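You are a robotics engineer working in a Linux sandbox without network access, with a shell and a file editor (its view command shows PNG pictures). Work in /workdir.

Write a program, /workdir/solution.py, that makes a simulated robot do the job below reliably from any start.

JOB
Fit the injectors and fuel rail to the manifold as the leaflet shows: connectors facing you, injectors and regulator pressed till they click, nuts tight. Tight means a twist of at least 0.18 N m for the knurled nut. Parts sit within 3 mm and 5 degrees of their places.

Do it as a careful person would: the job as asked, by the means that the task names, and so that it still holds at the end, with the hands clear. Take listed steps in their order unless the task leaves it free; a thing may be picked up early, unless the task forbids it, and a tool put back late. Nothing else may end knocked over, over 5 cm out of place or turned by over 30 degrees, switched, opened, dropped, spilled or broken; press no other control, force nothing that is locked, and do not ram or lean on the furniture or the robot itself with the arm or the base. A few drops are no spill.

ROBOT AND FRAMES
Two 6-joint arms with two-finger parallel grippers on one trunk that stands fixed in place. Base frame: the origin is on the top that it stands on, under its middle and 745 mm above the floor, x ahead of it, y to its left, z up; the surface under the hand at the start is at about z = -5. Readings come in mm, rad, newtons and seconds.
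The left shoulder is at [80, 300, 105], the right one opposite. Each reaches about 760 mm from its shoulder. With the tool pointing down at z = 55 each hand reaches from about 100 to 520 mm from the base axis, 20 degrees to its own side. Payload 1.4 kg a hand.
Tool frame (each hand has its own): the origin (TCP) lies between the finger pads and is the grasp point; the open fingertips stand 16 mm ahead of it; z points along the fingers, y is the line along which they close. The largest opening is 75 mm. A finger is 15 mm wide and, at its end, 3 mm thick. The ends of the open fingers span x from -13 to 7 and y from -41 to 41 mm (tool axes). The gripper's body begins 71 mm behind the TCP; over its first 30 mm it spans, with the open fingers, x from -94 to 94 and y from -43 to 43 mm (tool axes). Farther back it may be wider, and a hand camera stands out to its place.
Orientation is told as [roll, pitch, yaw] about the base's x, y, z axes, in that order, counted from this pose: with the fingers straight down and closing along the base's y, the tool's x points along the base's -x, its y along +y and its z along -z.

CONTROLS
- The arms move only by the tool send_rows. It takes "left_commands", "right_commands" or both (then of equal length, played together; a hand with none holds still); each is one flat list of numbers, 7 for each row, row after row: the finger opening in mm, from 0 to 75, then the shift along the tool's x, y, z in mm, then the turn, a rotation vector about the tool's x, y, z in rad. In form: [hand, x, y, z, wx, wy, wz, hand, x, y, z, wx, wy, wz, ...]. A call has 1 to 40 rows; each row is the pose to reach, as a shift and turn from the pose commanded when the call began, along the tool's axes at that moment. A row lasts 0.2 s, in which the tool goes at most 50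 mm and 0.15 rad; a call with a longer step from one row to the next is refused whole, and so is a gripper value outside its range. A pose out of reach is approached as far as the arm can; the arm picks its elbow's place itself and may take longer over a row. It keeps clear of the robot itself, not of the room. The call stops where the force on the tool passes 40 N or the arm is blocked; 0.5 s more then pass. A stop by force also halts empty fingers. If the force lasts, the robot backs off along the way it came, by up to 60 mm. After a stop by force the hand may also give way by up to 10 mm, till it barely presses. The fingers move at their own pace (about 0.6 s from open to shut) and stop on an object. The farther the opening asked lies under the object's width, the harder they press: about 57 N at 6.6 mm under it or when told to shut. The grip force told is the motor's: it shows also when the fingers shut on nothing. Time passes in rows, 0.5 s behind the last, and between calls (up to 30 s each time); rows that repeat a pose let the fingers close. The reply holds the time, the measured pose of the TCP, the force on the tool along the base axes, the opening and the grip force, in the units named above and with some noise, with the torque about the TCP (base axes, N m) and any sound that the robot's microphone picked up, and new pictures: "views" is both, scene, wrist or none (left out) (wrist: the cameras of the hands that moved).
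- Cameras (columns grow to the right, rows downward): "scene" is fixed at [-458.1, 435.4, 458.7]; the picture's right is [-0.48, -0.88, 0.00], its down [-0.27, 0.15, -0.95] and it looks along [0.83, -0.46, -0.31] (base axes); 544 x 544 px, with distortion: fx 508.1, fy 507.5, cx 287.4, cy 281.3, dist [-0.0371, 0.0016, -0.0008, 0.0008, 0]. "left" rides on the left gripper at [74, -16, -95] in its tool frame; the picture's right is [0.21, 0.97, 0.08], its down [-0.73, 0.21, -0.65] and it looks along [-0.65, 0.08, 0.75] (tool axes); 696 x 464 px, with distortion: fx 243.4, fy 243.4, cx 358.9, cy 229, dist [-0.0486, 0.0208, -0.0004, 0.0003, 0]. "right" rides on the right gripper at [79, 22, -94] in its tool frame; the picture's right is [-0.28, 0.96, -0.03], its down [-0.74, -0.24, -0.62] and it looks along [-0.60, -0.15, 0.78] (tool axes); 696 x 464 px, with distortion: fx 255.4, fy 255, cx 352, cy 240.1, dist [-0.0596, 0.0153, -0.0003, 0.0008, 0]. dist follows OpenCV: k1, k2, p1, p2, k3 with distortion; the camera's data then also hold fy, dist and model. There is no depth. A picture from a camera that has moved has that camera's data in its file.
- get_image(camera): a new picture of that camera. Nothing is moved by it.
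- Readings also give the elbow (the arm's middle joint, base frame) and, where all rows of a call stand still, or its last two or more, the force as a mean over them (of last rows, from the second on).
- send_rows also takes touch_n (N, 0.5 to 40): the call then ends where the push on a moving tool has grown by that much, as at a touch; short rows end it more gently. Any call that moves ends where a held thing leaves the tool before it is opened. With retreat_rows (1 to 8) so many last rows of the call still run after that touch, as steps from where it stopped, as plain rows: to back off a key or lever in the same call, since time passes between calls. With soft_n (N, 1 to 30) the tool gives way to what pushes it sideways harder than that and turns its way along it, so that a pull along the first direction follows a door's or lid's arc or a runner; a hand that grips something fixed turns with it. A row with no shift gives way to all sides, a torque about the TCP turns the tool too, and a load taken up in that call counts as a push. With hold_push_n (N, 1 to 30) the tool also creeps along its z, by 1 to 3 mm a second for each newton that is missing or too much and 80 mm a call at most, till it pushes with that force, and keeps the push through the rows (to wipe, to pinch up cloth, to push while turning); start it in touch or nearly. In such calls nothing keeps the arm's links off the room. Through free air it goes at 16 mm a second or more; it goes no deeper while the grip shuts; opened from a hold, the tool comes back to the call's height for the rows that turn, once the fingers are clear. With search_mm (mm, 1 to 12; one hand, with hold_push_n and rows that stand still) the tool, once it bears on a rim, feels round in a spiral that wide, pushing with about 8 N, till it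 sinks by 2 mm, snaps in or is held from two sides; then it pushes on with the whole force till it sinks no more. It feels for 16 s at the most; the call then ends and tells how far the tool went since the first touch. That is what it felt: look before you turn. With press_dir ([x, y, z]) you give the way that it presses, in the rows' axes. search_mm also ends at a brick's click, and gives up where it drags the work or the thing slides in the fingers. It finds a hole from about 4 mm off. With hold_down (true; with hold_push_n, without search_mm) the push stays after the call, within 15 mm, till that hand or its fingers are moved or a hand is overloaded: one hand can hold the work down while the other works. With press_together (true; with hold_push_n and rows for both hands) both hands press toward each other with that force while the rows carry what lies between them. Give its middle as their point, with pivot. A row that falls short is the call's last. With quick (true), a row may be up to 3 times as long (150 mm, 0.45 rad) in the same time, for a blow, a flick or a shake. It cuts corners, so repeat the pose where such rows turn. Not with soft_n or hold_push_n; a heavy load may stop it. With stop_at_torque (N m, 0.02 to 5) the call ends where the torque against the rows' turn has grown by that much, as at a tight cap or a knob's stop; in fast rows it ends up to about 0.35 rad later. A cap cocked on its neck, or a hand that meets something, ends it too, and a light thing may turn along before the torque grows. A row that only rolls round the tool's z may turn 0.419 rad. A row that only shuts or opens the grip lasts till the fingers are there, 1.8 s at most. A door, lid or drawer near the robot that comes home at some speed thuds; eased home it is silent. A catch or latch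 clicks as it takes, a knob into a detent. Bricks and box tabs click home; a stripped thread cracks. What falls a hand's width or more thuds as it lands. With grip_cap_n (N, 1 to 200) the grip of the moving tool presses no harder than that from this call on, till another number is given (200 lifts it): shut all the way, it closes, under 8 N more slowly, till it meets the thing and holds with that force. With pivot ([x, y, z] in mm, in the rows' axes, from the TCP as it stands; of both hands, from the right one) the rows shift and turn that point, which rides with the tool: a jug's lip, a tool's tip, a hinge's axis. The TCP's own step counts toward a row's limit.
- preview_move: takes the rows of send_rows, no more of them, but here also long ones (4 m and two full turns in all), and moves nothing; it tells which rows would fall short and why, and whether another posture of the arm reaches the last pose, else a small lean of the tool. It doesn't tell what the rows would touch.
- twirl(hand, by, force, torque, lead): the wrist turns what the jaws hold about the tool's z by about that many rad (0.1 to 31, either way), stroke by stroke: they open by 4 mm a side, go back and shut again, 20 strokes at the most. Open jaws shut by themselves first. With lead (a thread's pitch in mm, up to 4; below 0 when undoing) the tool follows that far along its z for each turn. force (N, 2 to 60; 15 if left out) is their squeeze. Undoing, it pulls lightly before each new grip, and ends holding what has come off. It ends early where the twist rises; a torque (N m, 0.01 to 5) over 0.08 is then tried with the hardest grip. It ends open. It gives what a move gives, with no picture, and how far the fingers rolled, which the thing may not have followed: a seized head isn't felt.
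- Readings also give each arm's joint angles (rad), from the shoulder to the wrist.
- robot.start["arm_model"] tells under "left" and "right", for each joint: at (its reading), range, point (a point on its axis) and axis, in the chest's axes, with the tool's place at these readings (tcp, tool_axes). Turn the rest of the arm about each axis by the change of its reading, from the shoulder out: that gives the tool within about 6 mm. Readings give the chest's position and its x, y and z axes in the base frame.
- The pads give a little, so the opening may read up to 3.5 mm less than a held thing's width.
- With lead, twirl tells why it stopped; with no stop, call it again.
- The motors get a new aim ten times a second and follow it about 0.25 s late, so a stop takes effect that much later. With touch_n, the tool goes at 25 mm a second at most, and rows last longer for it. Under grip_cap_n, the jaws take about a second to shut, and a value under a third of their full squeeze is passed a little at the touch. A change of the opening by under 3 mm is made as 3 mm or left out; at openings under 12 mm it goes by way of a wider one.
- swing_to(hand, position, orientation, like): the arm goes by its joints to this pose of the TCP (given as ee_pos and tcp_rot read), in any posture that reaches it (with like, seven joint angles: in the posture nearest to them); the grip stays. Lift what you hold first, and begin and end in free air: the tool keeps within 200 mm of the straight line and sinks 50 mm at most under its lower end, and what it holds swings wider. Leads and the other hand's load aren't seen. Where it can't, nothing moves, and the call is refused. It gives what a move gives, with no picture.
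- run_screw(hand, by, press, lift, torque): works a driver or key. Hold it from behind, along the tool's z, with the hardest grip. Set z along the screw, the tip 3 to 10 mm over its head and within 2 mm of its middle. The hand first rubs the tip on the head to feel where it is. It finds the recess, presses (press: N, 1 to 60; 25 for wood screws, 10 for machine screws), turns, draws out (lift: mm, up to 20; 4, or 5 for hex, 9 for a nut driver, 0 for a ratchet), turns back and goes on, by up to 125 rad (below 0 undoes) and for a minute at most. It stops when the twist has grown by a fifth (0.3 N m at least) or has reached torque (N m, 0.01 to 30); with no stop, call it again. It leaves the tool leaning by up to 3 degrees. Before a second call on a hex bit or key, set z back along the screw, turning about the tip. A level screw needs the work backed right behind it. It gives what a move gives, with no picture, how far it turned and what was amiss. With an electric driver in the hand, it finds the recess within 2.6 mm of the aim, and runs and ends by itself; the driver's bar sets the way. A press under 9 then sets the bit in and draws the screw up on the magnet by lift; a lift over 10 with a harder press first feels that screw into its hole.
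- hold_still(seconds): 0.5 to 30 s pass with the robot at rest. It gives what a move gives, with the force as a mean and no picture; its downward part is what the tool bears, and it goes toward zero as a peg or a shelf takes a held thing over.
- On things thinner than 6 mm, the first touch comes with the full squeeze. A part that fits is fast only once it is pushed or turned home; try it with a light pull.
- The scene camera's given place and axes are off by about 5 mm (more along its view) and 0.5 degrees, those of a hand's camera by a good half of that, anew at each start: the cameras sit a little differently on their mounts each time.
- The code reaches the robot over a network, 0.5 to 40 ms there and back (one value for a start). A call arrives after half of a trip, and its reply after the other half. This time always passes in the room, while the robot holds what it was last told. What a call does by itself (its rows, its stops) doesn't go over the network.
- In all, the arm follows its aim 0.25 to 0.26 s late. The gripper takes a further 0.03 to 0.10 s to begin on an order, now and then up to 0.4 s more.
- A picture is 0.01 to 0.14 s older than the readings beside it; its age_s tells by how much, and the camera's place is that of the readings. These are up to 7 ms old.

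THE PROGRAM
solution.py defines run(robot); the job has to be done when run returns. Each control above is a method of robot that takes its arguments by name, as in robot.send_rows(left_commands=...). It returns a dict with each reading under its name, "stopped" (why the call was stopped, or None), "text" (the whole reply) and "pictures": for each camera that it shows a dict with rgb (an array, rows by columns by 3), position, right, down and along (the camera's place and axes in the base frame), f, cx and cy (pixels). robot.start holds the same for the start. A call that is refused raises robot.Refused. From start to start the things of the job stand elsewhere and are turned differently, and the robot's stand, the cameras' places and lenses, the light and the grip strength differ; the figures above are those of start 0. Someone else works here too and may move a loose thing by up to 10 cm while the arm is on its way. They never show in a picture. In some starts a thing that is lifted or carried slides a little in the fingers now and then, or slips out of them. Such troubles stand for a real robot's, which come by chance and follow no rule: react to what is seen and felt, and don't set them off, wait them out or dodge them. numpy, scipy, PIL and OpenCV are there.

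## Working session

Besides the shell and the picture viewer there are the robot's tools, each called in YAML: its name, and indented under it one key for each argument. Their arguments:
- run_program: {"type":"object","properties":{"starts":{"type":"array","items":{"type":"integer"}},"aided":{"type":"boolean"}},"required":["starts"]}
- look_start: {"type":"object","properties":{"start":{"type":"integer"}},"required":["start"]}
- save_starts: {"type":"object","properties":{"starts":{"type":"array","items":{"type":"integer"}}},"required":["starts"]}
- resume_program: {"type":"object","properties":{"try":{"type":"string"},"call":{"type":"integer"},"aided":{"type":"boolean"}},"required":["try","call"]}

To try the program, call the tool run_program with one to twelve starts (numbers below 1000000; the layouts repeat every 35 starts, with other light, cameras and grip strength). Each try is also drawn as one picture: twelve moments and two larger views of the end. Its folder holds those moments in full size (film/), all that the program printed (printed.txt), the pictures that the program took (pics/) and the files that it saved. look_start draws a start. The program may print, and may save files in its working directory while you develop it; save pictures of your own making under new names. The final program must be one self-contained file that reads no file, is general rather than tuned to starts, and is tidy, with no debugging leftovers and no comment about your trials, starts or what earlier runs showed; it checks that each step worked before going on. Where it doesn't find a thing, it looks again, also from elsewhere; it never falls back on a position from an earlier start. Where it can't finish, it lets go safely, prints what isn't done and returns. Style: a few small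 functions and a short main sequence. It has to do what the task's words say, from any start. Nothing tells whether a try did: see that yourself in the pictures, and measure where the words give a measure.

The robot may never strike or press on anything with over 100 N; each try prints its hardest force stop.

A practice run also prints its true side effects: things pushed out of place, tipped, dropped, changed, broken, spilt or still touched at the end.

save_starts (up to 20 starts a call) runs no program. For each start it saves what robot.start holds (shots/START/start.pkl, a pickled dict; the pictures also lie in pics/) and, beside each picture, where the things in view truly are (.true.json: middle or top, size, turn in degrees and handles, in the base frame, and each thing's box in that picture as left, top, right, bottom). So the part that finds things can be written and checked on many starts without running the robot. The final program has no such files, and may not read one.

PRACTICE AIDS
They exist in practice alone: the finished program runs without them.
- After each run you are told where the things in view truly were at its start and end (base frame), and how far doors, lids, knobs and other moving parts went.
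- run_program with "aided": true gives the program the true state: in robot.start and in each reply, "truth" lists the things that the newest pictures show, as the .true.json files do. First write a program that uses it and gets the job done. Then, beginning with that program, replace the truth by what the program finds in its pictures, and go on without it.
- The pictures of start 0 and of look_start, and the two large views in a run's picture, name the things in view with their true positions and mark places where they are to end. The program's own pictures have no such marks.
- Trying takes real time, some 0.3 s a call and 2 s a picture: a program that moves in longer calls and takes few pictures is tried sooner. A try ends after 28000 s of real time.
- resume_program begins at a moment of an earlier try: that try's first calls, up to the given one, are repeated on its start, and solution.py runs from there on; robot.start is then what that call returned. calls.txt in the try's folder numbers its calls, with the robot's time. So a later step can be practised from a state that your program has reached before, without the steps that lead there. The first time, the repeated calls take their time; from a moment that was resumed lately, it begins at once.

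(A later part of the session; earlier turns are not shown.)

```bash
cd /workdir && cat src/a_geom.py src/b_kin.py src/c_arm.py
```

```text
"""Fits seals, spacers, injectors, fuel rail, nuts and regulator to the manifold.

Lengths are in mm, angles in rad, and poses are 4 x 4 matrices in the base frame.
"""
import collections
import contextlib
import functools
import itertools

import cv2
import numpy as np
from scipy.optimize import least_squares
from scipy.sparse.csgraph import dijkstra
from scipy.spatial import ConvexHull
from scipy.spatial.transform import Rotation

# ---------------------------------------------------------------- geometry

X, Y, Z = np.eye(3)
DOWN = np.diag([-1.0, 1.0, -1.0])
RANDOM = np.random.default_rng(0)


def norm(v):
    return np.linalg.norm(v, axis=-1)


def unit(v):
    return np.asarray(v, float) / np.maximum(norm(v), 1e-9)[..., None]


def spin(vector):
    """Rotation matrices from rotation vectors."""
    vector = np.asarray(vector, float)
    return Rotation.from_rotvec(vector.reshape(-1, 3)).as_matrix().reshape(vector.shape + (3,))


def about(axis, angle):
    return spin(np.asarray(angle, float)[..., None] * axis)


def rotvec(matrix):
    return Rotation.from_matrix(matrix.reshape(-1, 3, 3)).as_rotvec().reshape(matrix.shape[:-1])


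def pose(place=(0, 0, 0), axes=np.eye(3)):
    place = np.asarray(place, float)
    result = np.zeros(np.broadcast_shapes(place.shape[:-1], axes.shape[:-2]) + (4, 4))
    result[..., :3, :3], result[..., :3, 3], result[..., 3, 3] = axes, place, 1
    return result


def inverse(t):
    axes = np.swapaxes(t[..., :3, :3], -1, -2)
    return pose(-(axes @ t[..., :3, 3:])[..., 0], axes)


def apply(t, points):
    """Points (n x 3) carried by one pose or by each of many."""
    return np.asarray(points, float) @ np.swapaxes(t[..., :3, :3], -1, -2) + t[..., None, :3, 3]


def nudge(t, twist):
    """A pose shifted by twist[:3] and turned about its own origin by twist[3:], both in base axes."""
    twist = np.asarray(twist, float)
    return pose(t[..., :3, 3] + twist[..., :3], spin(twist[..., 3:]) @ t[..., :3, :3])


def shifted(t, shift):
    return pose(t[..., :3, 3] + shift, t[..., :3, :3])


def twist_between(a, b):
    return np.concatenate([b[..., :3, 3] - a[..., :3, 3],
                           rotvec(b[..., :3, :3] @ np.swapaxes(a[..., :3, :3], -1, -2))], -1)


def spacing(poses):
    """How far successive poses lie apart, with a turn counted as the robot's rows count it."""
    steps = twist_between(poses[:-1], poses[1:])
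    return np.maximum(norm(steps[:, :3]), 330 * norm(steps[:, 3:]))


# ---------------------------------------------------------------- kinematics

JOINTS = [0, 1, 3, 4, 5, 6]
SHOULDER, UPPER_ARM, FOREARM, FOREARM_BEND, WRIST = 20.0, 264.0, 252.24, -0.2402, 74.0
WRIST_TO_TCP = np.array([44.0, 0.0, 166.27])


class Chain:
    """One arm: a turret, three parallel joints, a side tilt and a roll."""

    def __init__(self, start, name):
        model = start["arm_model"][name]
        self.side, self.limits = np.sign(model["axis"][0][2]), np.array(model["range"])[JOINTS]
        self.base = np.round(np.add(model["point"][0][:2] + [0], start["chest position"]))

    def links(self, q):
        """The tool's pose, and a point on each joint's axis with that axis."""
        q1, q2, q3, q4, q5, q6 = np.moveaxis(np.asarray(q, float), -1, 0)
        turret = about(Z, self.side * q1)
        pitched = turret @ about(Y, q2 + q3 + q4 - np.pi)
        axes = pitched @ about(X, self.side * (np.pi / 2 - q5)) @ about(Z, -self.side * q6) @ DOWN
        shoulder = self.base + SHOULDER * turret[..., 0]
        elbow = shoulder + UPPER_ARM * (turret @ about(Y, q2))[..., 2]
        wrist = elbow + FOREARM * (turret @ about(Y, q2 + q3 + FOREARM_BEND))[..., 2]
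        centre = wrist - WRIST * pitched[..., 2]
        points = np.stack([self.base + 0 * elbow, shoulder, elbow, wrist, centre, centre], -2)
        turns = np.stack([self.side * turret[..., 2], *[turret[..., 1]] * 3,
                          -self.side * pitched[..., 0], self.side * axes[..., 2]], -2)
        return pose(centre + axes @ WRIST_TO_TCP, axes), points, turns

    def forward(self, q):
        return self.links(q)[0]

    def backward(self, t):
        """Joint angles for tool poses; NaN where they are too far."""
        centre = t[..., :3, 3] - t[..., :3, :3] @ WRIST_TO_TCP - self.base
        heading = np.arctan2(centre[..., 1], centre[..., 0])
        m = about(Z, -heading) @ t[..., :3, :3] @ DOWN
        pitch, tilt = np.arctan2(m[..., 0, 2], m[..., 2, 2]), -np.arcsin(np.clip(m[..., 1, 2], -1, 1))
        out = norm(centre[..., :2]) - SHOULDER + WRIST * np.sin(pitch)
        up = centre[..., 2] + WRIST * np.cos(pitch)
        cosine = (out ** 2 + up ** 2 - UPPER_ARM ** 2 - FOREARM ** 2) / (2 * UPPER_ARM * FOREARM)
        elbow = np.arccos(np.where(abs(cosine) < 1, cosine, np.nan))
        q2 = np.arctan2(out, up) - np.arctan2(FOREARM * np.sin(elbow), UPPER_ARM + FOREARM * np.cos(elbow))
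        q3 = elbow - FOREARM_BEND
        return np.stack([self.side * heading, q2, q3, pitch + np.pi - q2 - q3, np.pi / 2 - self.side * tilt,
                         -self.side * np.arctan2(m[..., 1, 0], m[..., 1, 1])], -1)

    def jacobian(self, q, point):
        """How a point that rides on the tool moves (rows 0 to 2) and turns (3 to 5) with each joint."""
        _, points, turns = self.links(q)
        return np.swapaxes(np.concatenate([np.cross(turns, point[..., None, :] - points), turns], -1), -1, -2)

    def weight(self, q):
        """Roughly the torques (N m) that the arm's own weight puts on the joints."""
        tool, points, turns = self.links(q)
        centres = np.stack([points[..., 1:3, :].mean(-2), points[..., 2:4, :].mean(-2), points[..., 4, :],
                            points[..., 4, :] + 60 * tool[..., :3, 2]], -2)
        borne = np.array([12, 10, 5, 8]) * (np.arange(6)[:, None] <= [1, 2, 3, 5])
        moments = borne @ centres - borne.sum(1)[:, None] * points
        return (np.cross(moments, -Z) * turns).sum(-1) / 1000


# ---------------------------------------------------------------- arms and cameras

STIFFNESS = np.array([80.0, 80, 80, 10, 10, 10])
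FRICTION_LAG, LAG_PER_LOAD = np.array([4, 6, 6, 5, 5, 4.5]) / 1000, 0.00065
SLACK = np.array([0, 0, 0, 1.2, 1.5, 0]) / 1000
# Joint offsets, play, flex, and twists of the camera's mount and the arm's foot: usual values and how much they vary.
USUAL_ERRORS = np.r_[[0] * 6, np.array([-3, -0.8, -0.5, -0.6, -0.5, -1.3, 0, 1, 0.5, 4, 10, 0]) / 1000, [0] * 12]
ERROR_SPREAD = np.r_[[0.015] * 3, [0.06] * 3, [0.001] * 6, np.array([0, 0.5, 1, 2, 4, 0]) / 1000, [3] * 3, [0.005] * 3,
                     [2] * 3, 0.002, 0.002, 0]


class Mishap(Exception):
    """A step went wrong, and may be tried again."""


class Moved(Mishap):
    """A thing is not where it was."""


class Hemmed(Mishap):
    """A thing lies where no hand can take it."""


def read_tool(reply, name):
    return pose(reply[name + "_ee_pos"], Rotation.from_euler("xyz", reply[name + "_tcp_rot"]).as_matrix() @ DOWN)


def read_camera(shot):
    u, _, v = np.linalg.svd(np.array([shot["right"], shot["down"], shot["along"]], float).T)
    return pose(shot["position"], u @ v)


class Picture:
    """A hand camera's picture, with the state of the arm that took it."""

    def __init__(self, arm, shot):
        self.arm, self.rgb, self.opening = arm, shot["rgb"], arm.width
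        self.lens = np.array([[shot["f"], 0, shot["cx"]], [0, shot.get("fy", shot["f"]), shot["cy"]], [0, 0, 1]])
        self.distortion = np.array(shot.get("dist", np.zeros(5)), float)
        self.motors = arm.backward(read_camera(shot) @ inverse(arm.told_mount))
        self.lag = arm.aim - self.motors
        self.locate()

    def locate(self):
        self.joints = self.arm.true_joints(self.motors, self.lag)
        self.tool = self.arm.tool_at(self.joints)
        self.pose = self.tool @ self.arm.mount

    @property
    def eye(self):
        return self.pose[:3, 3]

    def project(self, points):
        local = (points - self.eye) @ self.pose[:3, :3]
        x, y = np.moveaxis(np.clip(local[..., :2] / np.maximum(local[..., 2:], 1), -4, 4), -1, 0)
        k1, k2, p1, p2, k3 = self.distortion
        r = np.minimum(x * x + y * y, 3.8)
        gain = 1 + r * (k1 + r * (k2 + r * k3))
        bent = [x * gain + 2 * p1 * x * y + p2 * (r + 2 * x * x), y * gain + p1 * (r + 2 * y * y) + 2 * p2 * x * y]
        return np.stack(bent, -1) * self.lens.diagonal()[:2] + self.lens[:2, 2]

    def sights(self, pixels):
        """Directions of pixels in the camera's axes."""
        flat = cv2.undistortPointsIter(np.asarray(pixels, float).reshape(-1, 1, 2), self.lens, self.distortion,
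                                       None, None, (cv2.TERM_CRITERIA_COUNT, 12, 0))[:, 0]
        return np.c_[flat, np.ones(len(flat))]

    def rays(self, pixels):
        return unit(self.sights(pixels) @ self.pose[:3, :3].T)

    def lab(self):
        return cv2.GaussianBlur(cv2.cvtColor(self.rgb.astype(np.float32) / 255, cv2.COLOR_RGB2Lab), (0, 0), 0.5)

    def sample(self, pixels):
        flat = pixels.reshape(len(pixels), -1, 2).astype(np.float32)
        return cv2.remap(self.lab, flat, None, cv2.INTER_CUBIC, borderMode=cv2.BORDER_REPLICATE).reshape(*pixels.shape[:-1], 3)

    def unhidden(self):
        """1 where the picture shows something other than its own hand."""
        mask = np.zeros(self.rgb.shape[:2], np.uint8)
        mask[5:-5, 5:-5] = 1
        for corners in fingers(round(self.opening)).solids + PALM.solids[:1]:
            cv2.fillConvexPoly(mask, cv2.convexHull(self.project(apply(self.tool, corners)).astype(np.int32)), 0)
        return cv2.erode(mask, np.ones((5, 5))).astype(np.float32)

    def read(self, layer, points):
        """A layer's values where the points show, and zero where they lie outside the picture."""
        pixels = np.where(((points - self.eye) @ self.pose[:3, 2] > 15)[..., None], self.project(points), -9)
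        flat = pixels.reshape(len(pixels), -1, 2).astype(np.float32)
        return cv2.remap(layer, flat, None, cv2.INTER_LINEAR).reshape(points.shape[:-1] + layer.shape[2:])

    def shows(self, points):
        """Which points lie in the picture and not behind the hand's own fingers."""
        pixels = self.project(points)
        height, width = self.rgb.shape[:2]
        inside = (pixels > 4).all(-1) & (pixels < [width - 5, height - 5]).all(-1) & ((points - self.eye) @ self.pose[:3, 2] > 15)
        local = apply(inverse(self.tool), np.vstack([self.eye, points[inside]]))
        inside[inside] = ~fingers(round(self.opening)).hides(local[0], local[1:], slack=-1.5)
        return inside


class Arm(Chain):
    """An arm that is driven in true joint angles, which differ from its motors' by self.errors."""

    def __init__(self, robot, name):
        super().__init__(robot.start, name)
        self.robot, self.name = robot, name
        self.opening, self.part, self.grip, self.first_grip, self.shunned = 75.0, None, None, None, []
        self.told_mount = inverse(read_tool(robot.start, name)) @ read_camera(robot.start["pictures"][name])
        self.hear(robot.start)
        self.home, self.aim, self.aim_known, self.bias = self.motors, self.motors, False, np.zeros(6)
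        self.assume(USUAL_ERRORS)

    def assume(self, errors):
        self.errors, self.mount = errors, nudge(self.told_mount, errors[18:24])
        self.foot, self.trim = nudge(pose(self.base), errors[24:]) @ pose(-self.base), np.eye(4)
        self.zeroing = np.r_[(self.forward(self.home) - self.forward(self.home + errors[:6]))[:3, 3], 0, 0, 0]

    def hear(self, reply):
        """Takes the motors' angles from the coarse joint readings and the finer reading of the tool's place."""
        q = np.array(reply[self.name + "_joint angles"])[JOINTS]
        tool, weights = self.forward(q), np.repeat([0.0055, 1], 3)
        slopes = self.jacobian(q, tool[:3, 3]) * weights[:, None]
        misses = twist_between(tool, read_tool(reply, self.name)) * weights
        self.reply, self.motors = reply, q + np.linalg.solve(slopes.T @ slopes + np.eye(6), slopes.T @ misses)

    @property
    def joints(self):
        return self.true_joints(self.motors, self.aim - self.motors)

    @property
    def tool(self):
        return self.tool_at(self.joints)

    @property
    def held(self):
        return self.tool @ self.grip

    @property
    def width(self):
        return self.reply[self.name + "_gripper_width"]

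    def true_joints(self, motors, lag):
        play, flex = self.errors[6:18].reshape(2, 6)
        weight = self.weight(motors)
        return motors + self.offsets(motors) + play * np.tanh(lag / 0.002) + flex * weight + SLACK * np.tanh(weight / 0.05)

    def offsets(self, motors):
        """The joints' offsets, with the shift that makes the tool's place read true in the home posture."""
        shift = np.linalg.inv(self.jacobian(motors, Z) + 1e-9 * np.eye(6)) @ self.zeroing
        return self.errors[:6] + shift / np.maximum(abs(shift).max(-1, keepdims=True) / 0.14, 1)

    def motors_for(self, q):
        motors = q
        for _ in range(5):
            motors = motors + q - self.true_joints(motors, 0)
        return motors

    def tool_at(self, q):
        return self.trim @ self.foot @ self.forward(q)

    def joints_for(self, tool):
        return self.backward(inverse(self.trim @ self.foot) @ tool)

    def margin(self, q):
        """Distance to the nearest joint limit; negative where q is out of reach."""
        q = q - self.offsets(q)
        return np.nan_to_num(np.minimum(q - self.limits[:, 0], self.limits[:, 1] - q).min(-1), nan=-1)

    def heard_click(self):
        return any(sound in self.reply["text"] for sound in ("snap", "click"))

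    def look(self):
        return Picture(self, self.robot.get_image(camera=self.name)["pictures"][self.name])

    def play(self, aims, opening=None, **options):
        """Sends motor angles, one set a row, with more rows between those that lie too far apart."""
        self.opening = self.opening if opening is None else float(np.clip(opening, 0, 75))
        if np.isnan(aims).any():
            raise Mishap("a pose is out of reach")
        aims = np.vstack([self.aim, np.clip(aims, self.limits[:, 0] + 0.004, self.limits[:, 1] - 0.004)])
        counts = 1 + (spacing(self.forward(aims)) / 44).astype(int)
        aims = np.vstack([np.linspace(a, b, count + 1)[1:] for a, b, count in zip(aims, aims[1:], counts)])
        for first in range(0, len(aims), 40):
            chunk = aims[first:first + 40]
            steps = inverse(self.forward(self.aim)) @ self.forward(chunk)
            rows = np.c_[np.full(len(chunk), self.opening), steps[:, :3, 3], rotvec(steps[:, :3, :3])]
            try:
                self.hear(self.robot.send_rows(**{self.name + "_commands": rows.ravel().tolist()}, **options))
            except self.robot.Refused as refusal:
                raise Mishap(f"the {self.name} arm refused a move") from refusal
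            self.aim = chunk[-1]
            if self.reply["stopped"] or "short" in self.reply["text"]:
                self.aim, self.aim_known = self.motors, False
                raise Mishap(f"the {self.name} arm stopped: {self.reply['stopped'] or 'a row fell short'}")

    def glide(self, aims, speed=35.0, rest=0, **options):
        """Moves through motor angles at so many mm a row, easing in and out."""
        corners = np.vstack([self.aim, aims])
        dense = np.vstack([np.linspace(a, b, 12, endpoint=False) for a, b in itertools.pairwise(corners)] + [corners[-1]])
        way = np.r_[0, np.cumsum(spacing(self.forward(dense)) + 1e-6)]
        count = int(way[-1] / speed + 1.9)
        pace = np.minimum(1, np.minimum(np.arange(count) + 0.6, count - np.arange(count) - 0.5) / 1.3)
        marks = np.cumsum(pace) / pace.sum() * way[-1]
        rows = np.stack([np.interp(np.r_[marks, [way[-1]] * rest], way, column) for column in dense.T], 1)
        self.play(rows, **options)

    def lean(self, force, point):
        """How far the aim has to lie beyond the motors for a point on the tool to push with a force."""
        return force @ self.jacobian(self.joints, point)[:3] / STIFFNESS / 1000

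    def trace(self, *tools, speed=12.0, lean=0.0, **options):
        """Moves straight through tool poses at so many mm a row, leading each joint by its friction."""
        rows = [self.tool]
        for tool in tools:
            count = int(spacing(np.array([rows[-1], tool]))[0] / speed) + 1
            rows += list(nudge(rows[-1], np.linspace(0, twist_between(rows[-1], tool), count + 1)[1:]))
        wanted = self.motors_for(self.joints_for(np.array(rows)))
        lag = FRICTION_LAG + LAG_PER_LOAD * abs(self.weight(wanted[1:])) - self.errors[6:12]
        lead = lag * np.tanh((np.diff(wanted, axis=0) * (len(rows) - 1) / 0.0012) ** 3)
        self.play(wanted[1:] + lead + self.bias + np.linspace(0, lean + np.zeros(6), len(rows))[1:], **options)

    def learn(self, tool, rate):
        """Shifts later aims by a share of what the arm is off a pose."""
        self.bias = np.clip(self.bias + rate * np.nan_to_num(self.joints_for(tool) - self.joints), -0.03, 0.03)

    def settle(self, tool, tolerance=1.0, point=(0, 0, 12), tries=4, speed=12.0):
        """In free air, brings a point of the tool to within the tolerance of where a pose puts it."""
        for _ in range(tries):
            self.trace(tool, speed=speed)
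            miss = apply(self.tool, [point])[0] - apply(tool, [point])[0]
            if norm(miss) < tolerance:
                break
            self.learn(tool, 0.5)
        log('    settle', self.name, _ + 1, miss, self.bias * 1000)  # DBG
        return norm(miss)

    def rise(self, height):
        """Goes straight up by so much, or as far as the arm can."""
        tools = shifted(self.tool, np.linspace(0, height, 9)[1:, None] * Z)
        tools = tools[self.margin(self.joints_for(tools)) > 0]
        if len(tools):
            self.trace(tools[-1], speed=10)

    def set_jaws(self, opening, force=200):
        """The jaws shake the joints loose, so the aim is first brought back to where the arm is."""
        self.play([self.motors + self.bias])
        self.play([self.aim], opening, grip_cap_n=force)

    def recall_aim(self):
        """In free air, tells the robot an aim outright, so that later rows start from a known one."""
        t = self.forward(self.aim)
        turn = Rotation.from_matrix(t[:3, :3] @ DOWN).as_euler("xyz")
        with contextlib.suppress(self.robot.Refused):
            self.hear(self.robot.swing_to(hand=self.name, position=t[:3, 3].tolist(), orientation=turn.tolist()))
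            self.aim_known = True
```

```bash
cd /workdir && cat src/d_cal.py src/e_shape.py src/f_models.py src/g_fit.py
```

```text
# ---------------------------------------------------------------- self-calibration

# Motor angles from which a hand camera sees its half of the bench; both arms use them, mirrored.
SURVEY = np.array([
    [0.47, 0.35, 1.47, 1.37, 0.80, 1.17], [0.51, 0.39, 1.25, 1.04, 0.85, 1.77], [-0.25, 0.26, 1.25, 1.44, 0.95, 1.83],
    [-0.39, 0.37, 1.46, 1.34, 0.78, 1.40], [0.35, -0.50, 2.17, 0.92, 0.99, 1.89], [-0.70, -0.80, 2.31, 1.16, 0.90, 1.89],
    [-0.65, -0.28, 1.99, 1.17, 0.81, 1.45], [-0.55, -0.18, 1.70, 1.40, 1.37, 0.28], [-0.16, -0.65, 2.20, 1.40, 2.40, -0.56],
    [0.14, -0.16, 1.99, 1.35, 2.25, -1.85], [0.18, 0.20, 1.61, 1.43, 2.28, -1.39], [-0.03, 0.33, 1.34, 1.27, 1.98, -1.81],
    [0.66, -0.42, 2.12, 1.36, 2.36, -1.53], [0.92, 0.16, 1.73, 1.43, 2.40, -1.53], [0.60, 0.10, 1.40, 1.45, 1.57, 0.00],
    [0.10, 0.10, 1.40, 1.45, 1.57, 0.00]])
PARK = np.array([-0.3, -0.6, 1.9, 1.3, 1.57, 0.0])


def survey(arms):
    """Lifts both hands clear, and has each take pictures of its half of the bench."""
    for arm in arms:
        arm.glide([arm.aim - [0, 0.25, 0, 0, 0, 0]], opening=0)
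        arm.recall_aim()
        arm.glide([PARK])
    pictures = []
    for arm in arms:
        for aim in SURVEY:
            arm.glide([aim], speed=40, rest=1)
            pictures.append(arm.look())
        arm.glide([PARK])
    return pictures


def features(picture):
    grey = cv2.createCLAHE(2, (6, 4)).apply(cv2.cvtColor(picture.rgb, cv2.COLOR_RGB2GRAY))
    points, looks = cv2.SIFT_create(2000, contrastThreshold=0.015).detectAndCompute(grey, None)
    return picture.sights(np.array([p.pt for p in points]) - 0.25), np.sqrt(looks / looks.sum(1, keepdims=True))


def matches(pictures):
    """Pairs of picture numbers, and the directions in which both see one point."""
    found, pairs = [features(p) for p in pictures], []
    for i, j in itertools.combinations(range(len(pictures)), 2):
        if pictures[i].pose[:3, 2] @ pictures[j].pose[:3, 2] < 0.3:
            continue
        alike = found[i][1] @ found[j][1].T
        mate, best = alike.argmax(1), alike.max(1)
        good = alike.argmax(0)[mate] == np.arange(len(mate))
        alike[np.arange(len(mate)), mate] = 0
        good &= (1 - best < 0.6 * (1 - alike.max(1))) & (norm(found[i][0] - found[j][0][mate]) > 0.02)
        a, b = found[i][0][good], found[j][0][mate[good]]
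        if len(a) >= 15:
            mask = cv2.findEssentialMat(a[:, :2], b[:, :2], np.eye(3), cv2.USAC_ACCURATE, 0.999, 0.004)[1]
            kept = np.flatnonzero(mask) if mask is not None and mask.sum() >= 12 else []
            pairs += [np.r_[i, j, a[k], b[k]] for k in kept[::len(kept) // 60 + 1]]
    pairs = np.array(pairs)
    return pairs[:, 0].astype(int), pairs[:, 1].astype(int), pairs[:, 2:5], pairs[:, 5:]


def calibrate(arms, pictures):
    """Sets the arms' errors so that rays to matched points meet, with the bench at z = 0. Returns those points."""
    i, j, a, b = matches(pictures)
    motors, lags = np.array([p.motors for p in pictures]), np.array([p.lag for p in pictures])

    def rays(x):
        poses = np.zeros((len(pictures), 4, 4))
        for arm, part in zip(arms, x.reshape(2, -1)):
            arm.assume(USUAL_ERRORS + ERROR_SPREAD * part)
            own = [p.arm is arm for p in pictures]
            poses[own] = arm.tool_at(arm.true_joints(motors[own], lags[own])) @ arm.mount
        return (poses[i, :3, 3], poses[j, :3, 3] - poses[i, :3, 3],
                np.einsum("nab,nb->na", poses[i, :3, :3], a), np.einsum("nab,nb->na", poses[j, :3, :3], b))

    def misses(x):
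        _, baseline, u, v = rays(x)
        across = np.cross(baseline, u)
        return 250 * (across * v).sum(1) / np.hypot(norm(across), norm(np.cross(baseline, v)))

    def residuals(x, scale):
        miss = misses(x) / scale
        return np.r_[np.sign(miss) * scale * np.sqrt(np.log1p(miss ** 2)) / 2, x]

    x = np.zeros(2 * len(USUAL_ERRORS))
    for scale in (10, 2, 0.6):
        x = least_squares(residuals, x, args=(scale,), method="lm", ftol=1e-5).x
    if np.median(abs(misses(x))) > 1:
        raise Mishap("the cameras could not be calibrated")
    eye, baseline, u, v = rays(x)
    normal = np.cross(u, v)
    points = eye + u * ((np.cross(baseline, v) * normal).sum(1) / norm(normal) ** 2)[:, None]
    points = points[(abs(misses(x)) < 1) & (norm(np.cross(unit(u), unit(v))) > 0.2)]
    level = inverse(bench_plane(points))
    for arm in arms:
        arm.foot = level @ arm.foot
    for picture in pictures:
        picture.locate()
    return apply(level, points)


def bench_plane(points):
    """A pose on the plane in which most of the low points lie."""
    points = points[(abs(points - [300, 0, 0]) < [300, 550, 30]).all(1)]
    terms = np.c_[points[:, :2], np.ones(len(points))]
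    plane = np.array([0, 0, np.percentile(points[:, 2], 30)])
    for scale in np.geomspace(5, 1.5, 20):
        trust = 1 / (1 + ((points[:, 2] - terms @ plane) / scale) ** 2)
        plane = np.linalg.lstsq(terms * trust[:, None], points[:, 2] * trust, rcond=None)[0]
    return pose([0, 0, plane[2]], spin([plane[1], -plane[0], 0]))


# ---------------------------------------------------------------- shapes

class Shape:
    """Convex solids, with the creases and round sides that show as edges in a picture."""

    def __init__(self, solids=(), creases=(), sides=(), faces=None):
        self.solids = list(solids)                      # the corners of each
        self.faces = faces or [np.unique(ConvexHull(corners).equations.round(5), axis=0) for corners in self.solids]
        self.creases = np.reshape(creases, (-1, 6))     # point, direction
        self.sides = np.reshape(sides, (-1, 9))         # point on the axis, axis, radius, slope, left or right

    def __add__(self, other):
        return Shape(self.solids + other.solids, np.vstack([self.creases, other.creases]),
                     np.vstack([self.sides, other.sides]), self.faces + other.faces)

    def moved(self, t=np.eye(4), scale=1.0):
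        def carried(rows):
            return np.c_[apply(t, rows[:, :3] * scale), rows[:, 3:6] @ t[:3, :3].T]
        return Shape([apply(t, corners * scale) for corners in self.solids], carried(self.creases),
                     np.c_[carried(self.sides), self.sides[:, 6:] * [scale, 1, 1]],
                     [face * [1, 1, 1, scale] @ inverse(t) for face in self.faces])

    def distance(self, points):
        """How far points lie outside the shape (negative inside)."""
        return np.min([(points @ face[:, :3].T + face[:, 3]).max(-1) for face in self.faces], axis=0)

    def bounds(self):
        return np.array([[corners.min(0), corners.max(0)] for corners in self.solids]).reshape(-1, 2, 3)

    def gap(self, points, most):
        """The distance, as far as it is under the given one."""
        flat = points.reshape(-1, 3)
        gaps = np.full(len(flat), float(most))
        if len(flat):
            for k in np.flatnonzero(((self.bounds[:, 0] - most < flat.max(0)) & (self.bounds[:, 1] + most > flat.min(0))).all(1)):
                near = np.arange(len(flat))
                for axis, (low, high) in enumerate(self.bounds[k].T):
                    near = near[abs(flat[near, axis] - (low + high) / 2) < (high - low) / 2 + most]
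                for some in np.array_split(near, 1 + len(near) // 50000):
                    gaps[some] = np.minimum(gaps[some], (flat[some] @ self.faces[k][:, :3].T + self.faces[k][:, 3]).max(-1))
        return gaps.reshape(points.shape[:-1])

    def hides(self, eye, points, slack=0.5):
        """Which points are hidden from the eye by more than a graze."""
        hidden = np.zeros(len(points), bool)
        for face in self.faces:
            start, rate = face[:, :3] @ eye + face[:, 3] + slack, (points - eye) @ face[:, :3].T
            crossing = -start / np.where(abs(rate) < 1e-9, 1e-9, rate)
            hidden |= np.where(rate < 0, crossing, 0).max(1) < np.where(rate >= 0, crossing, 1).min(1, initial=1)
        return hidden

    def edges(self, eye):
        """Points and directions of all edges, hidden or not, as seen from the eye."""
        centre, axis, (radius, slope, hand) = self.sides[:, :3], self.sides[:, 3:6], self.sides[:, 6:].T
        along = ((eye - centre) * axis).sum(1)
        across = eye - centre - along[:, None] * axis
        cosine = np.clip((radius + slope * along) / np.maximum(norm(across), 1e-6), -1, 1)[:, None]
        out = cosine * unit(across) + hand[:, None] * np.sqrt(1 - cosine ** 2) * np.cross(axis, unit(across))
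        points = np.where(abs(cosine) < 1, centre + radius[:, None] * out, centre)
        return np.vstack([self.creases[:, :3], points]), np.vstack([self.creases[:, 3:], axis + slope[:, None] * out])

    @functools.lru_cache(maxsize=None)
    def skin(self, spacing):
        """Points on the surface, about so far apart."""
        points = []
        for corners in self.solids:
            for a, b, c in corners[ConvexHull(corners).simplices]:
                n = int(2 * norm(np.array([a - b, b - c, c - a])).max() / spacing) + 2
                u, v = np.triu_indices(n + 1)
                points.append(a + np.outer(u / n, b - a) + np.outer(1 - v / n, c - a))
        points = np.vstack(self.solids + points)
        points = points[self.distance(points) > -0.5]
        return points[np.unique(np.round(points / spacing), axis=0, return_index=True)[1]]


def circle(count):
    angle = (np.arange(count) + 0.5) * 2 * np.pi / count
    return np.c_[np.cos(angle), np.sin(angle), np.zeros(count)]


def ring(radius, z, at=(0, 0)):
    """A circular crease."""
    out = circle(4 * int(3 + radius / 2))
    return Shape(creases=np.c_[out * radius + [*at, z], np.cross(Z, out)])


def line(a, b, spacing=4.0):
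    """A straight crease."""
    count = max(2, round(norm(np.subtract(b, a)) / spacing))
    return Shape(creases=np.c_[np.linspace(a, b, 2 * count + 1)[1::2], np.tile(unit(np.subtract(b, a)), (count, 1))])


def rod(radius, z0, z1, at=(0, 0), top=None, rims=(True, True)):
    """An upright cylinder, or a cone if the top has another radius."""
    top = radius if top is None else top
    count = max(2, int(min(abs(z1 - z0) / 2, 8 + abs(z1 - z0) / 8)))
    sides = [[*at, z0 + (z1 - z0) * f, *Z, radius + (top - radius) * f, (top - radius) / (z1 - z0), hand]
             for f in (np.arange(count) + 0.5) / count for hand in (-1, 1)]
    shape = Shape([np.vstack([circle(20) * radius + [*at, z0], circle(20) * top + [*at, z1]])], sides=sides)
    return sum((ring(r, z, at) for r, z, shows in zip((radius, top), (z0, z1), rims) if shows), shape)


def box(low, high, spacing=4.0):
    corners = np.array(list(itertools.product(*zip(low, high))), float)
    return sum((line(a, b, spacing) for a, b in itertools.combinations(corners, 2) if (a != b).sum() == 1), Shape([corners]))


def hull(*corners):
    return Shape([np.array(corners, float)])


def beam(x0, x1, y0, y1, z0, z1, radius):
    """A bar along y with rounded corners."""
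    rods = [rod(radius, -y1, -y0, (x, z), rims=(0, 0)).moved(pose(axes=about(X, np.pi / 2)))
            for x in (x0 + radius, x1 - radius) for z in (z0 + radius, z1 - radius)]
    return Shape([np.vstack([r.solids[0] for r in rods])], sides=np.vstack([r.sides for r in rods]))


# The gripper in its tool frame: the finger on the +y side when shut, and the body.
FINGER = (hull([7, 0, 16], [-5, 0, 16], [7, 3, 16], [-5, 3, 16], [7, 0, -66], [7, 27, -66], [-60, 0, -46],
               [-60, 13, -46], [-60, 0, -66], [-60, 19, -66])
          + hull([-60, 0, -46], [-60, 13, -46], [-96, 0, -61], [-96, 14, -61], [-96, 0, -73], [-96, 14, -73],
                 [7, 0, -73], [7, 27, -73], [7, 0, -66], [7, 27, -66]))
PALM = (box([-94, -43, -92], [0, 43, -66]) + rod(30, -195, -92, (-44, 0)) + box([-96, -16, -118], [-70, 16, -92]))

TRUNK = sum([box([8, y - 114, 0], [100, y + 114, 24]) + rod(44, 0, 140, (62, y)) for y in (-300, 300)], rod(58, 0, 70) + rod(28, 0, 900))


@functools.lru_cache(maxsize=None)
def fingers(opening):
    finger = FINGER.moved(pose([0, opening / 2, 0]))
    return finger + finger.moved(np.diag([1.0, -1, 1, 1]))


# The parts at their usual size. Each stands on its origin as it will in the end, with x away from the robot.
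PORTS, STUDS = [(0, 114), (0, 38), (0, -38), (0, -114)], [(26, 76), (26, -76)]
BLOCK_HEIGHT, STUD_TOP, RAIL_HEIGHT, SOCKET = 41.5, 96.8, 63.8, (0, -152)
ALONG_X = pose(axes=about(Y, np.pi / 2))
MANIFOLD = sum(
    [rod(15.4, 0, 4, at) + ring(10.4, 4, at) + rod(16, 42, 80, (16, at[1]), rims=(0, 0)).moved(ALONG_X) for at in PORTS]
    + [rod(9.9, 0, 4, at) + rod(3.8, 4, 75.3, at, rims=(0, 0)) + rod(3.9, 75.3, STUD_TOP, at) for at in STUDS]
    + [rod(6.2, -33, -29, (x, y), rims=(0, 1)) for x in (-39.3, 106.5) for y in (-159, 159)]
    + [box([-51, -170, -BLOCK_HEIGHT], [116, 170, -33], 8), beam(74, 110, -143, 143, -33, 2, 11)],
    box([-24, -150, -33], [42, 150, 0]))
SEAL = rod(10, 0, 9.6) + ring(5.2, 9.6)
SPACER = rod(9.4, 0, 65.5) + ring(5.2, 65.5)
NUT = rod(12.8, 4, 15) + ring(4.5, 15) + rod(9, 0, 4) + ring(4.5, 0)
INJECTOR = (rod(4.8, 0, 18.5) + rod(9.5, 18.5, 37) + rod(10, 37, 63.4) + rod(10, 63.4, 68.8, top=6, rims=(0, 0))
            + rod(6, 68.8, 84, rims=(0, 0)) + ring(6, 78.5) + ring(6, 80.8) + rod(6, 84, 87.7, top=4.4, rims=(0, 1))
            + box([-23.6, -7.7, 46.4], [-6, 7.7, 58.4], 2.5) + Shape(creases=box([-23.8, -5.8, 48.1], [-20, 5.8, 56], 2.5).creases))
REGULATOR = (rod(5, 0, 11.7, rims=(1, 0)) + rod(5, 11.7, 15.6, top=18) + rod(18, 15.6, 25, rims=(0, 1)) + rod(20, 25, 29)
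             + rod(15.7, 29, 45) + rod(15.7, 45, 48, top=7, rims=(0, 0)) + rod(2.5, 48, 58.4))
RAIL = sum(
    [rod(10.5, 0, 13.8, at) for at in PORTS]
    + [box([9, y - 14.2, 6], [40, y + 14.2, 10.5], 3) + ring(4.6, 10.5, (x, y)) for x, y in STUDS]
    + [rod(12, 32.3, 46.5, SOCKET) + ring(6.4, 46.5, SOCKET), line([-6, 139, 31.3], [6, 139, 31.3]),
       rod(3.5, 140, 162).moved(pose([0, 0, 23.4], about(X, -np.pi / 2)))],
    beam(-8.8, 8.8, -168.5, 140, 14.5, 32.3, 1.8))
STAND_SIZES = {"injector stand": (170, 40, 28), "regulator stand": (60, 60, 20)}


# ---------------------------------------------------------------- fitting shapes to pictures

def leeway(t, shift, turn, about_point=None, axes=np.eye(3)):
    """Twists (columns) by which a pose may be off: shifts along the given axes and turns about them."""
    lever = t[:3, 3] - (t[:3, 3] if about_point is None else about_point)
    turns = axes * turn
    twists = np.block([[axes * shift, np.cross(turns.T, lever).T], [np.zeros((3, 3)), turns], [np.zeros((1, 6))]])
    return twists[:, twists.any(0)]


def outline(shape, t, picture, screens=()):
    """The edges that a picture should show of a shape: points, pixels, normals and weights."""
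    eye = apply(np.linalg.inv(t), [picture.eye])[0]
    points, ways = shape.edges(eye)
    world = apply(t, points)
    shown = np.flatnonzero(picture.shows(world))
    shown = shown[~shape.hides(eye, points[shown])]
    for screen in screens:
        shown = shown[~screen.hides(picture.eye, world[shown])]
    pixels = picture.project(world[shown])
    along = picture.project(world[shown] + 0.2 * ways[shown] @ t[:3, :3].T) - pixels
    return world[shown], pixels, unit(along[:, ::-1] * [1, -1]), np.minimum(1, 5 * norm(along))


def edge_peaks(picture, pixels, normals, steps):
    """At each step along each normal: how clear an edge lies there, and exactly where."""
    across = pixels[:, None] + np.r_[steps[0] - 1, steps[0] - 0.5, steps, steps[-1] + 0.5, steps[-1] + 1][:, None] * normals[:, None]
    a, b = (picture.sample(across + side * normals[:, None, ::-1] * [1, -1]) for side in (-0.8, 0.8))
    change = norm((a + b)[:, 2:] - (a + b)[:, :-2]) / 2
    before, peak, after = change[:, :-2], change[:, 1:-1], change[:, 2:]
    clear = np.maximum(peak - 0.6 * norm(a - b)[:, 2:-2], 0) * (peak > before) * (peak >= after)
    exact = steps + np.clip((after - before) / (4 * np.maximum(2 * peak - before - after, 1e-6)), -0.25, 0.25)
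    return clear ** 2 / (clear ** 2 + 2.5 ** 2) * (0.6 + 0.4 * clear / (clear + 10)), exact


def edge_pass(shape, t, pictures, twists, screens, guesses, reach, blurs):
    """Moves guesses (multiples of the twists) to where edges agree. Returns the best, its support and its firmness."""
    steps, rows = np.arange(-2 * int(reach), 2 * int(reach) + 1) / 2, []
    for picture in pictures:
        points, pixels, normals, weights = outline(shape, t, picture, screens)
        if len(points) > 8:
            slope = ((picture.project(points[:, None] + 0.1 * np.eye(3)) - pixels[:, None]) * normals[:, None]).sum(-1) / 0.1
            lever = points - t[:3, 3]
            rows.append((np.c_[slope, np.cross(lever, slope), (lever * slope).sum(1)] @ twists,
                         weights / np.sqrt(1 + weights.sum() / 40), *edge_peaks(picture, pixels, normals, steps)))
    if not rows:
        return guesses[0], 0.0, np.eye(twists.shape[1])
    slopes, weights, clear, exact = map(np.concatenate, zip(*rows))
    size, lines, centre = twists.shape[1], np.arange(len(slopes)), guesses[0]
    squares = (slopes[:, :, None] * slopes[:, None]).reshape(len(slopes), -1)
    for blur in blurs:
        kernel = np.exp(-((steps[:, None] - steps) / blur) ** 2 / 2)
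        found = clear @ kernel
        target = (clear * exact) @ kernel / (found + 1e-6)
        found[:, [0, -1]] = 0
        for _ in range(4):
            index = np.clip(np.rint(2 * ((guesses - centre) @ slopes.T - steps[0])), 0, len(steps) - 1).astype(int)
            near = found[lines, index]
            trust = weights * near / (near + 0.3) / (0.25 + 0.25 * blur ** 2)
            firmness = (trust @ squares).reshape(-1, size, size) + np.eye(size)
            guesses = centre + np.linalg.solve(firmness, ((trust * target[lines, index]) @ slopes - centre)[..., None])[..., 0]
        support = np.minimum(near, 1) @ weights
        order = np.argsort(0.3 * (guesses ** 2).sum(1) - support)[:len(guesses) // 2 + 1]
        guesses = guesses[order]
    return guesses[0], support[order[0]] / weights.sum(), firmness[order[0]]


def fit(shape, t, pictures, twists, screens=(), tries=80, reach=9):
    """The pose near t at which a shape's edges lie best on those in the pictures, its support (0 to 1) and its scale.

    A seventh row of the twists lets the scale change.
    """
    x = np.zeros(twists.shape[1])
    passes = [(tries, reach, np.geomspace(reach / 3, 0.9, 6)), (tries // 8, 4, (1.3, 1.0, 0.8)), (0, 3, (0.8, 0.7))]
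    for count, reach, blurs in passes[tries == 0:]:
        guesses = x + np.random.default_rng(0).normal(size=(count + 1, len(x))) * (np.arange(count + 1) > 0)[:, None] * (1 if count == tries else 0.2)
        change = twists @ x
        x, support, _ = edge_pass(shape.moved(scale=1 + change[6]) if change[6] else shape, nudge(t, change[:6]), pictures,
                                  twists, screens, guesses, reach, blurs)
    change = twists @ x
    return nudge(t, change[:6]), support, 1 + change[6]
```

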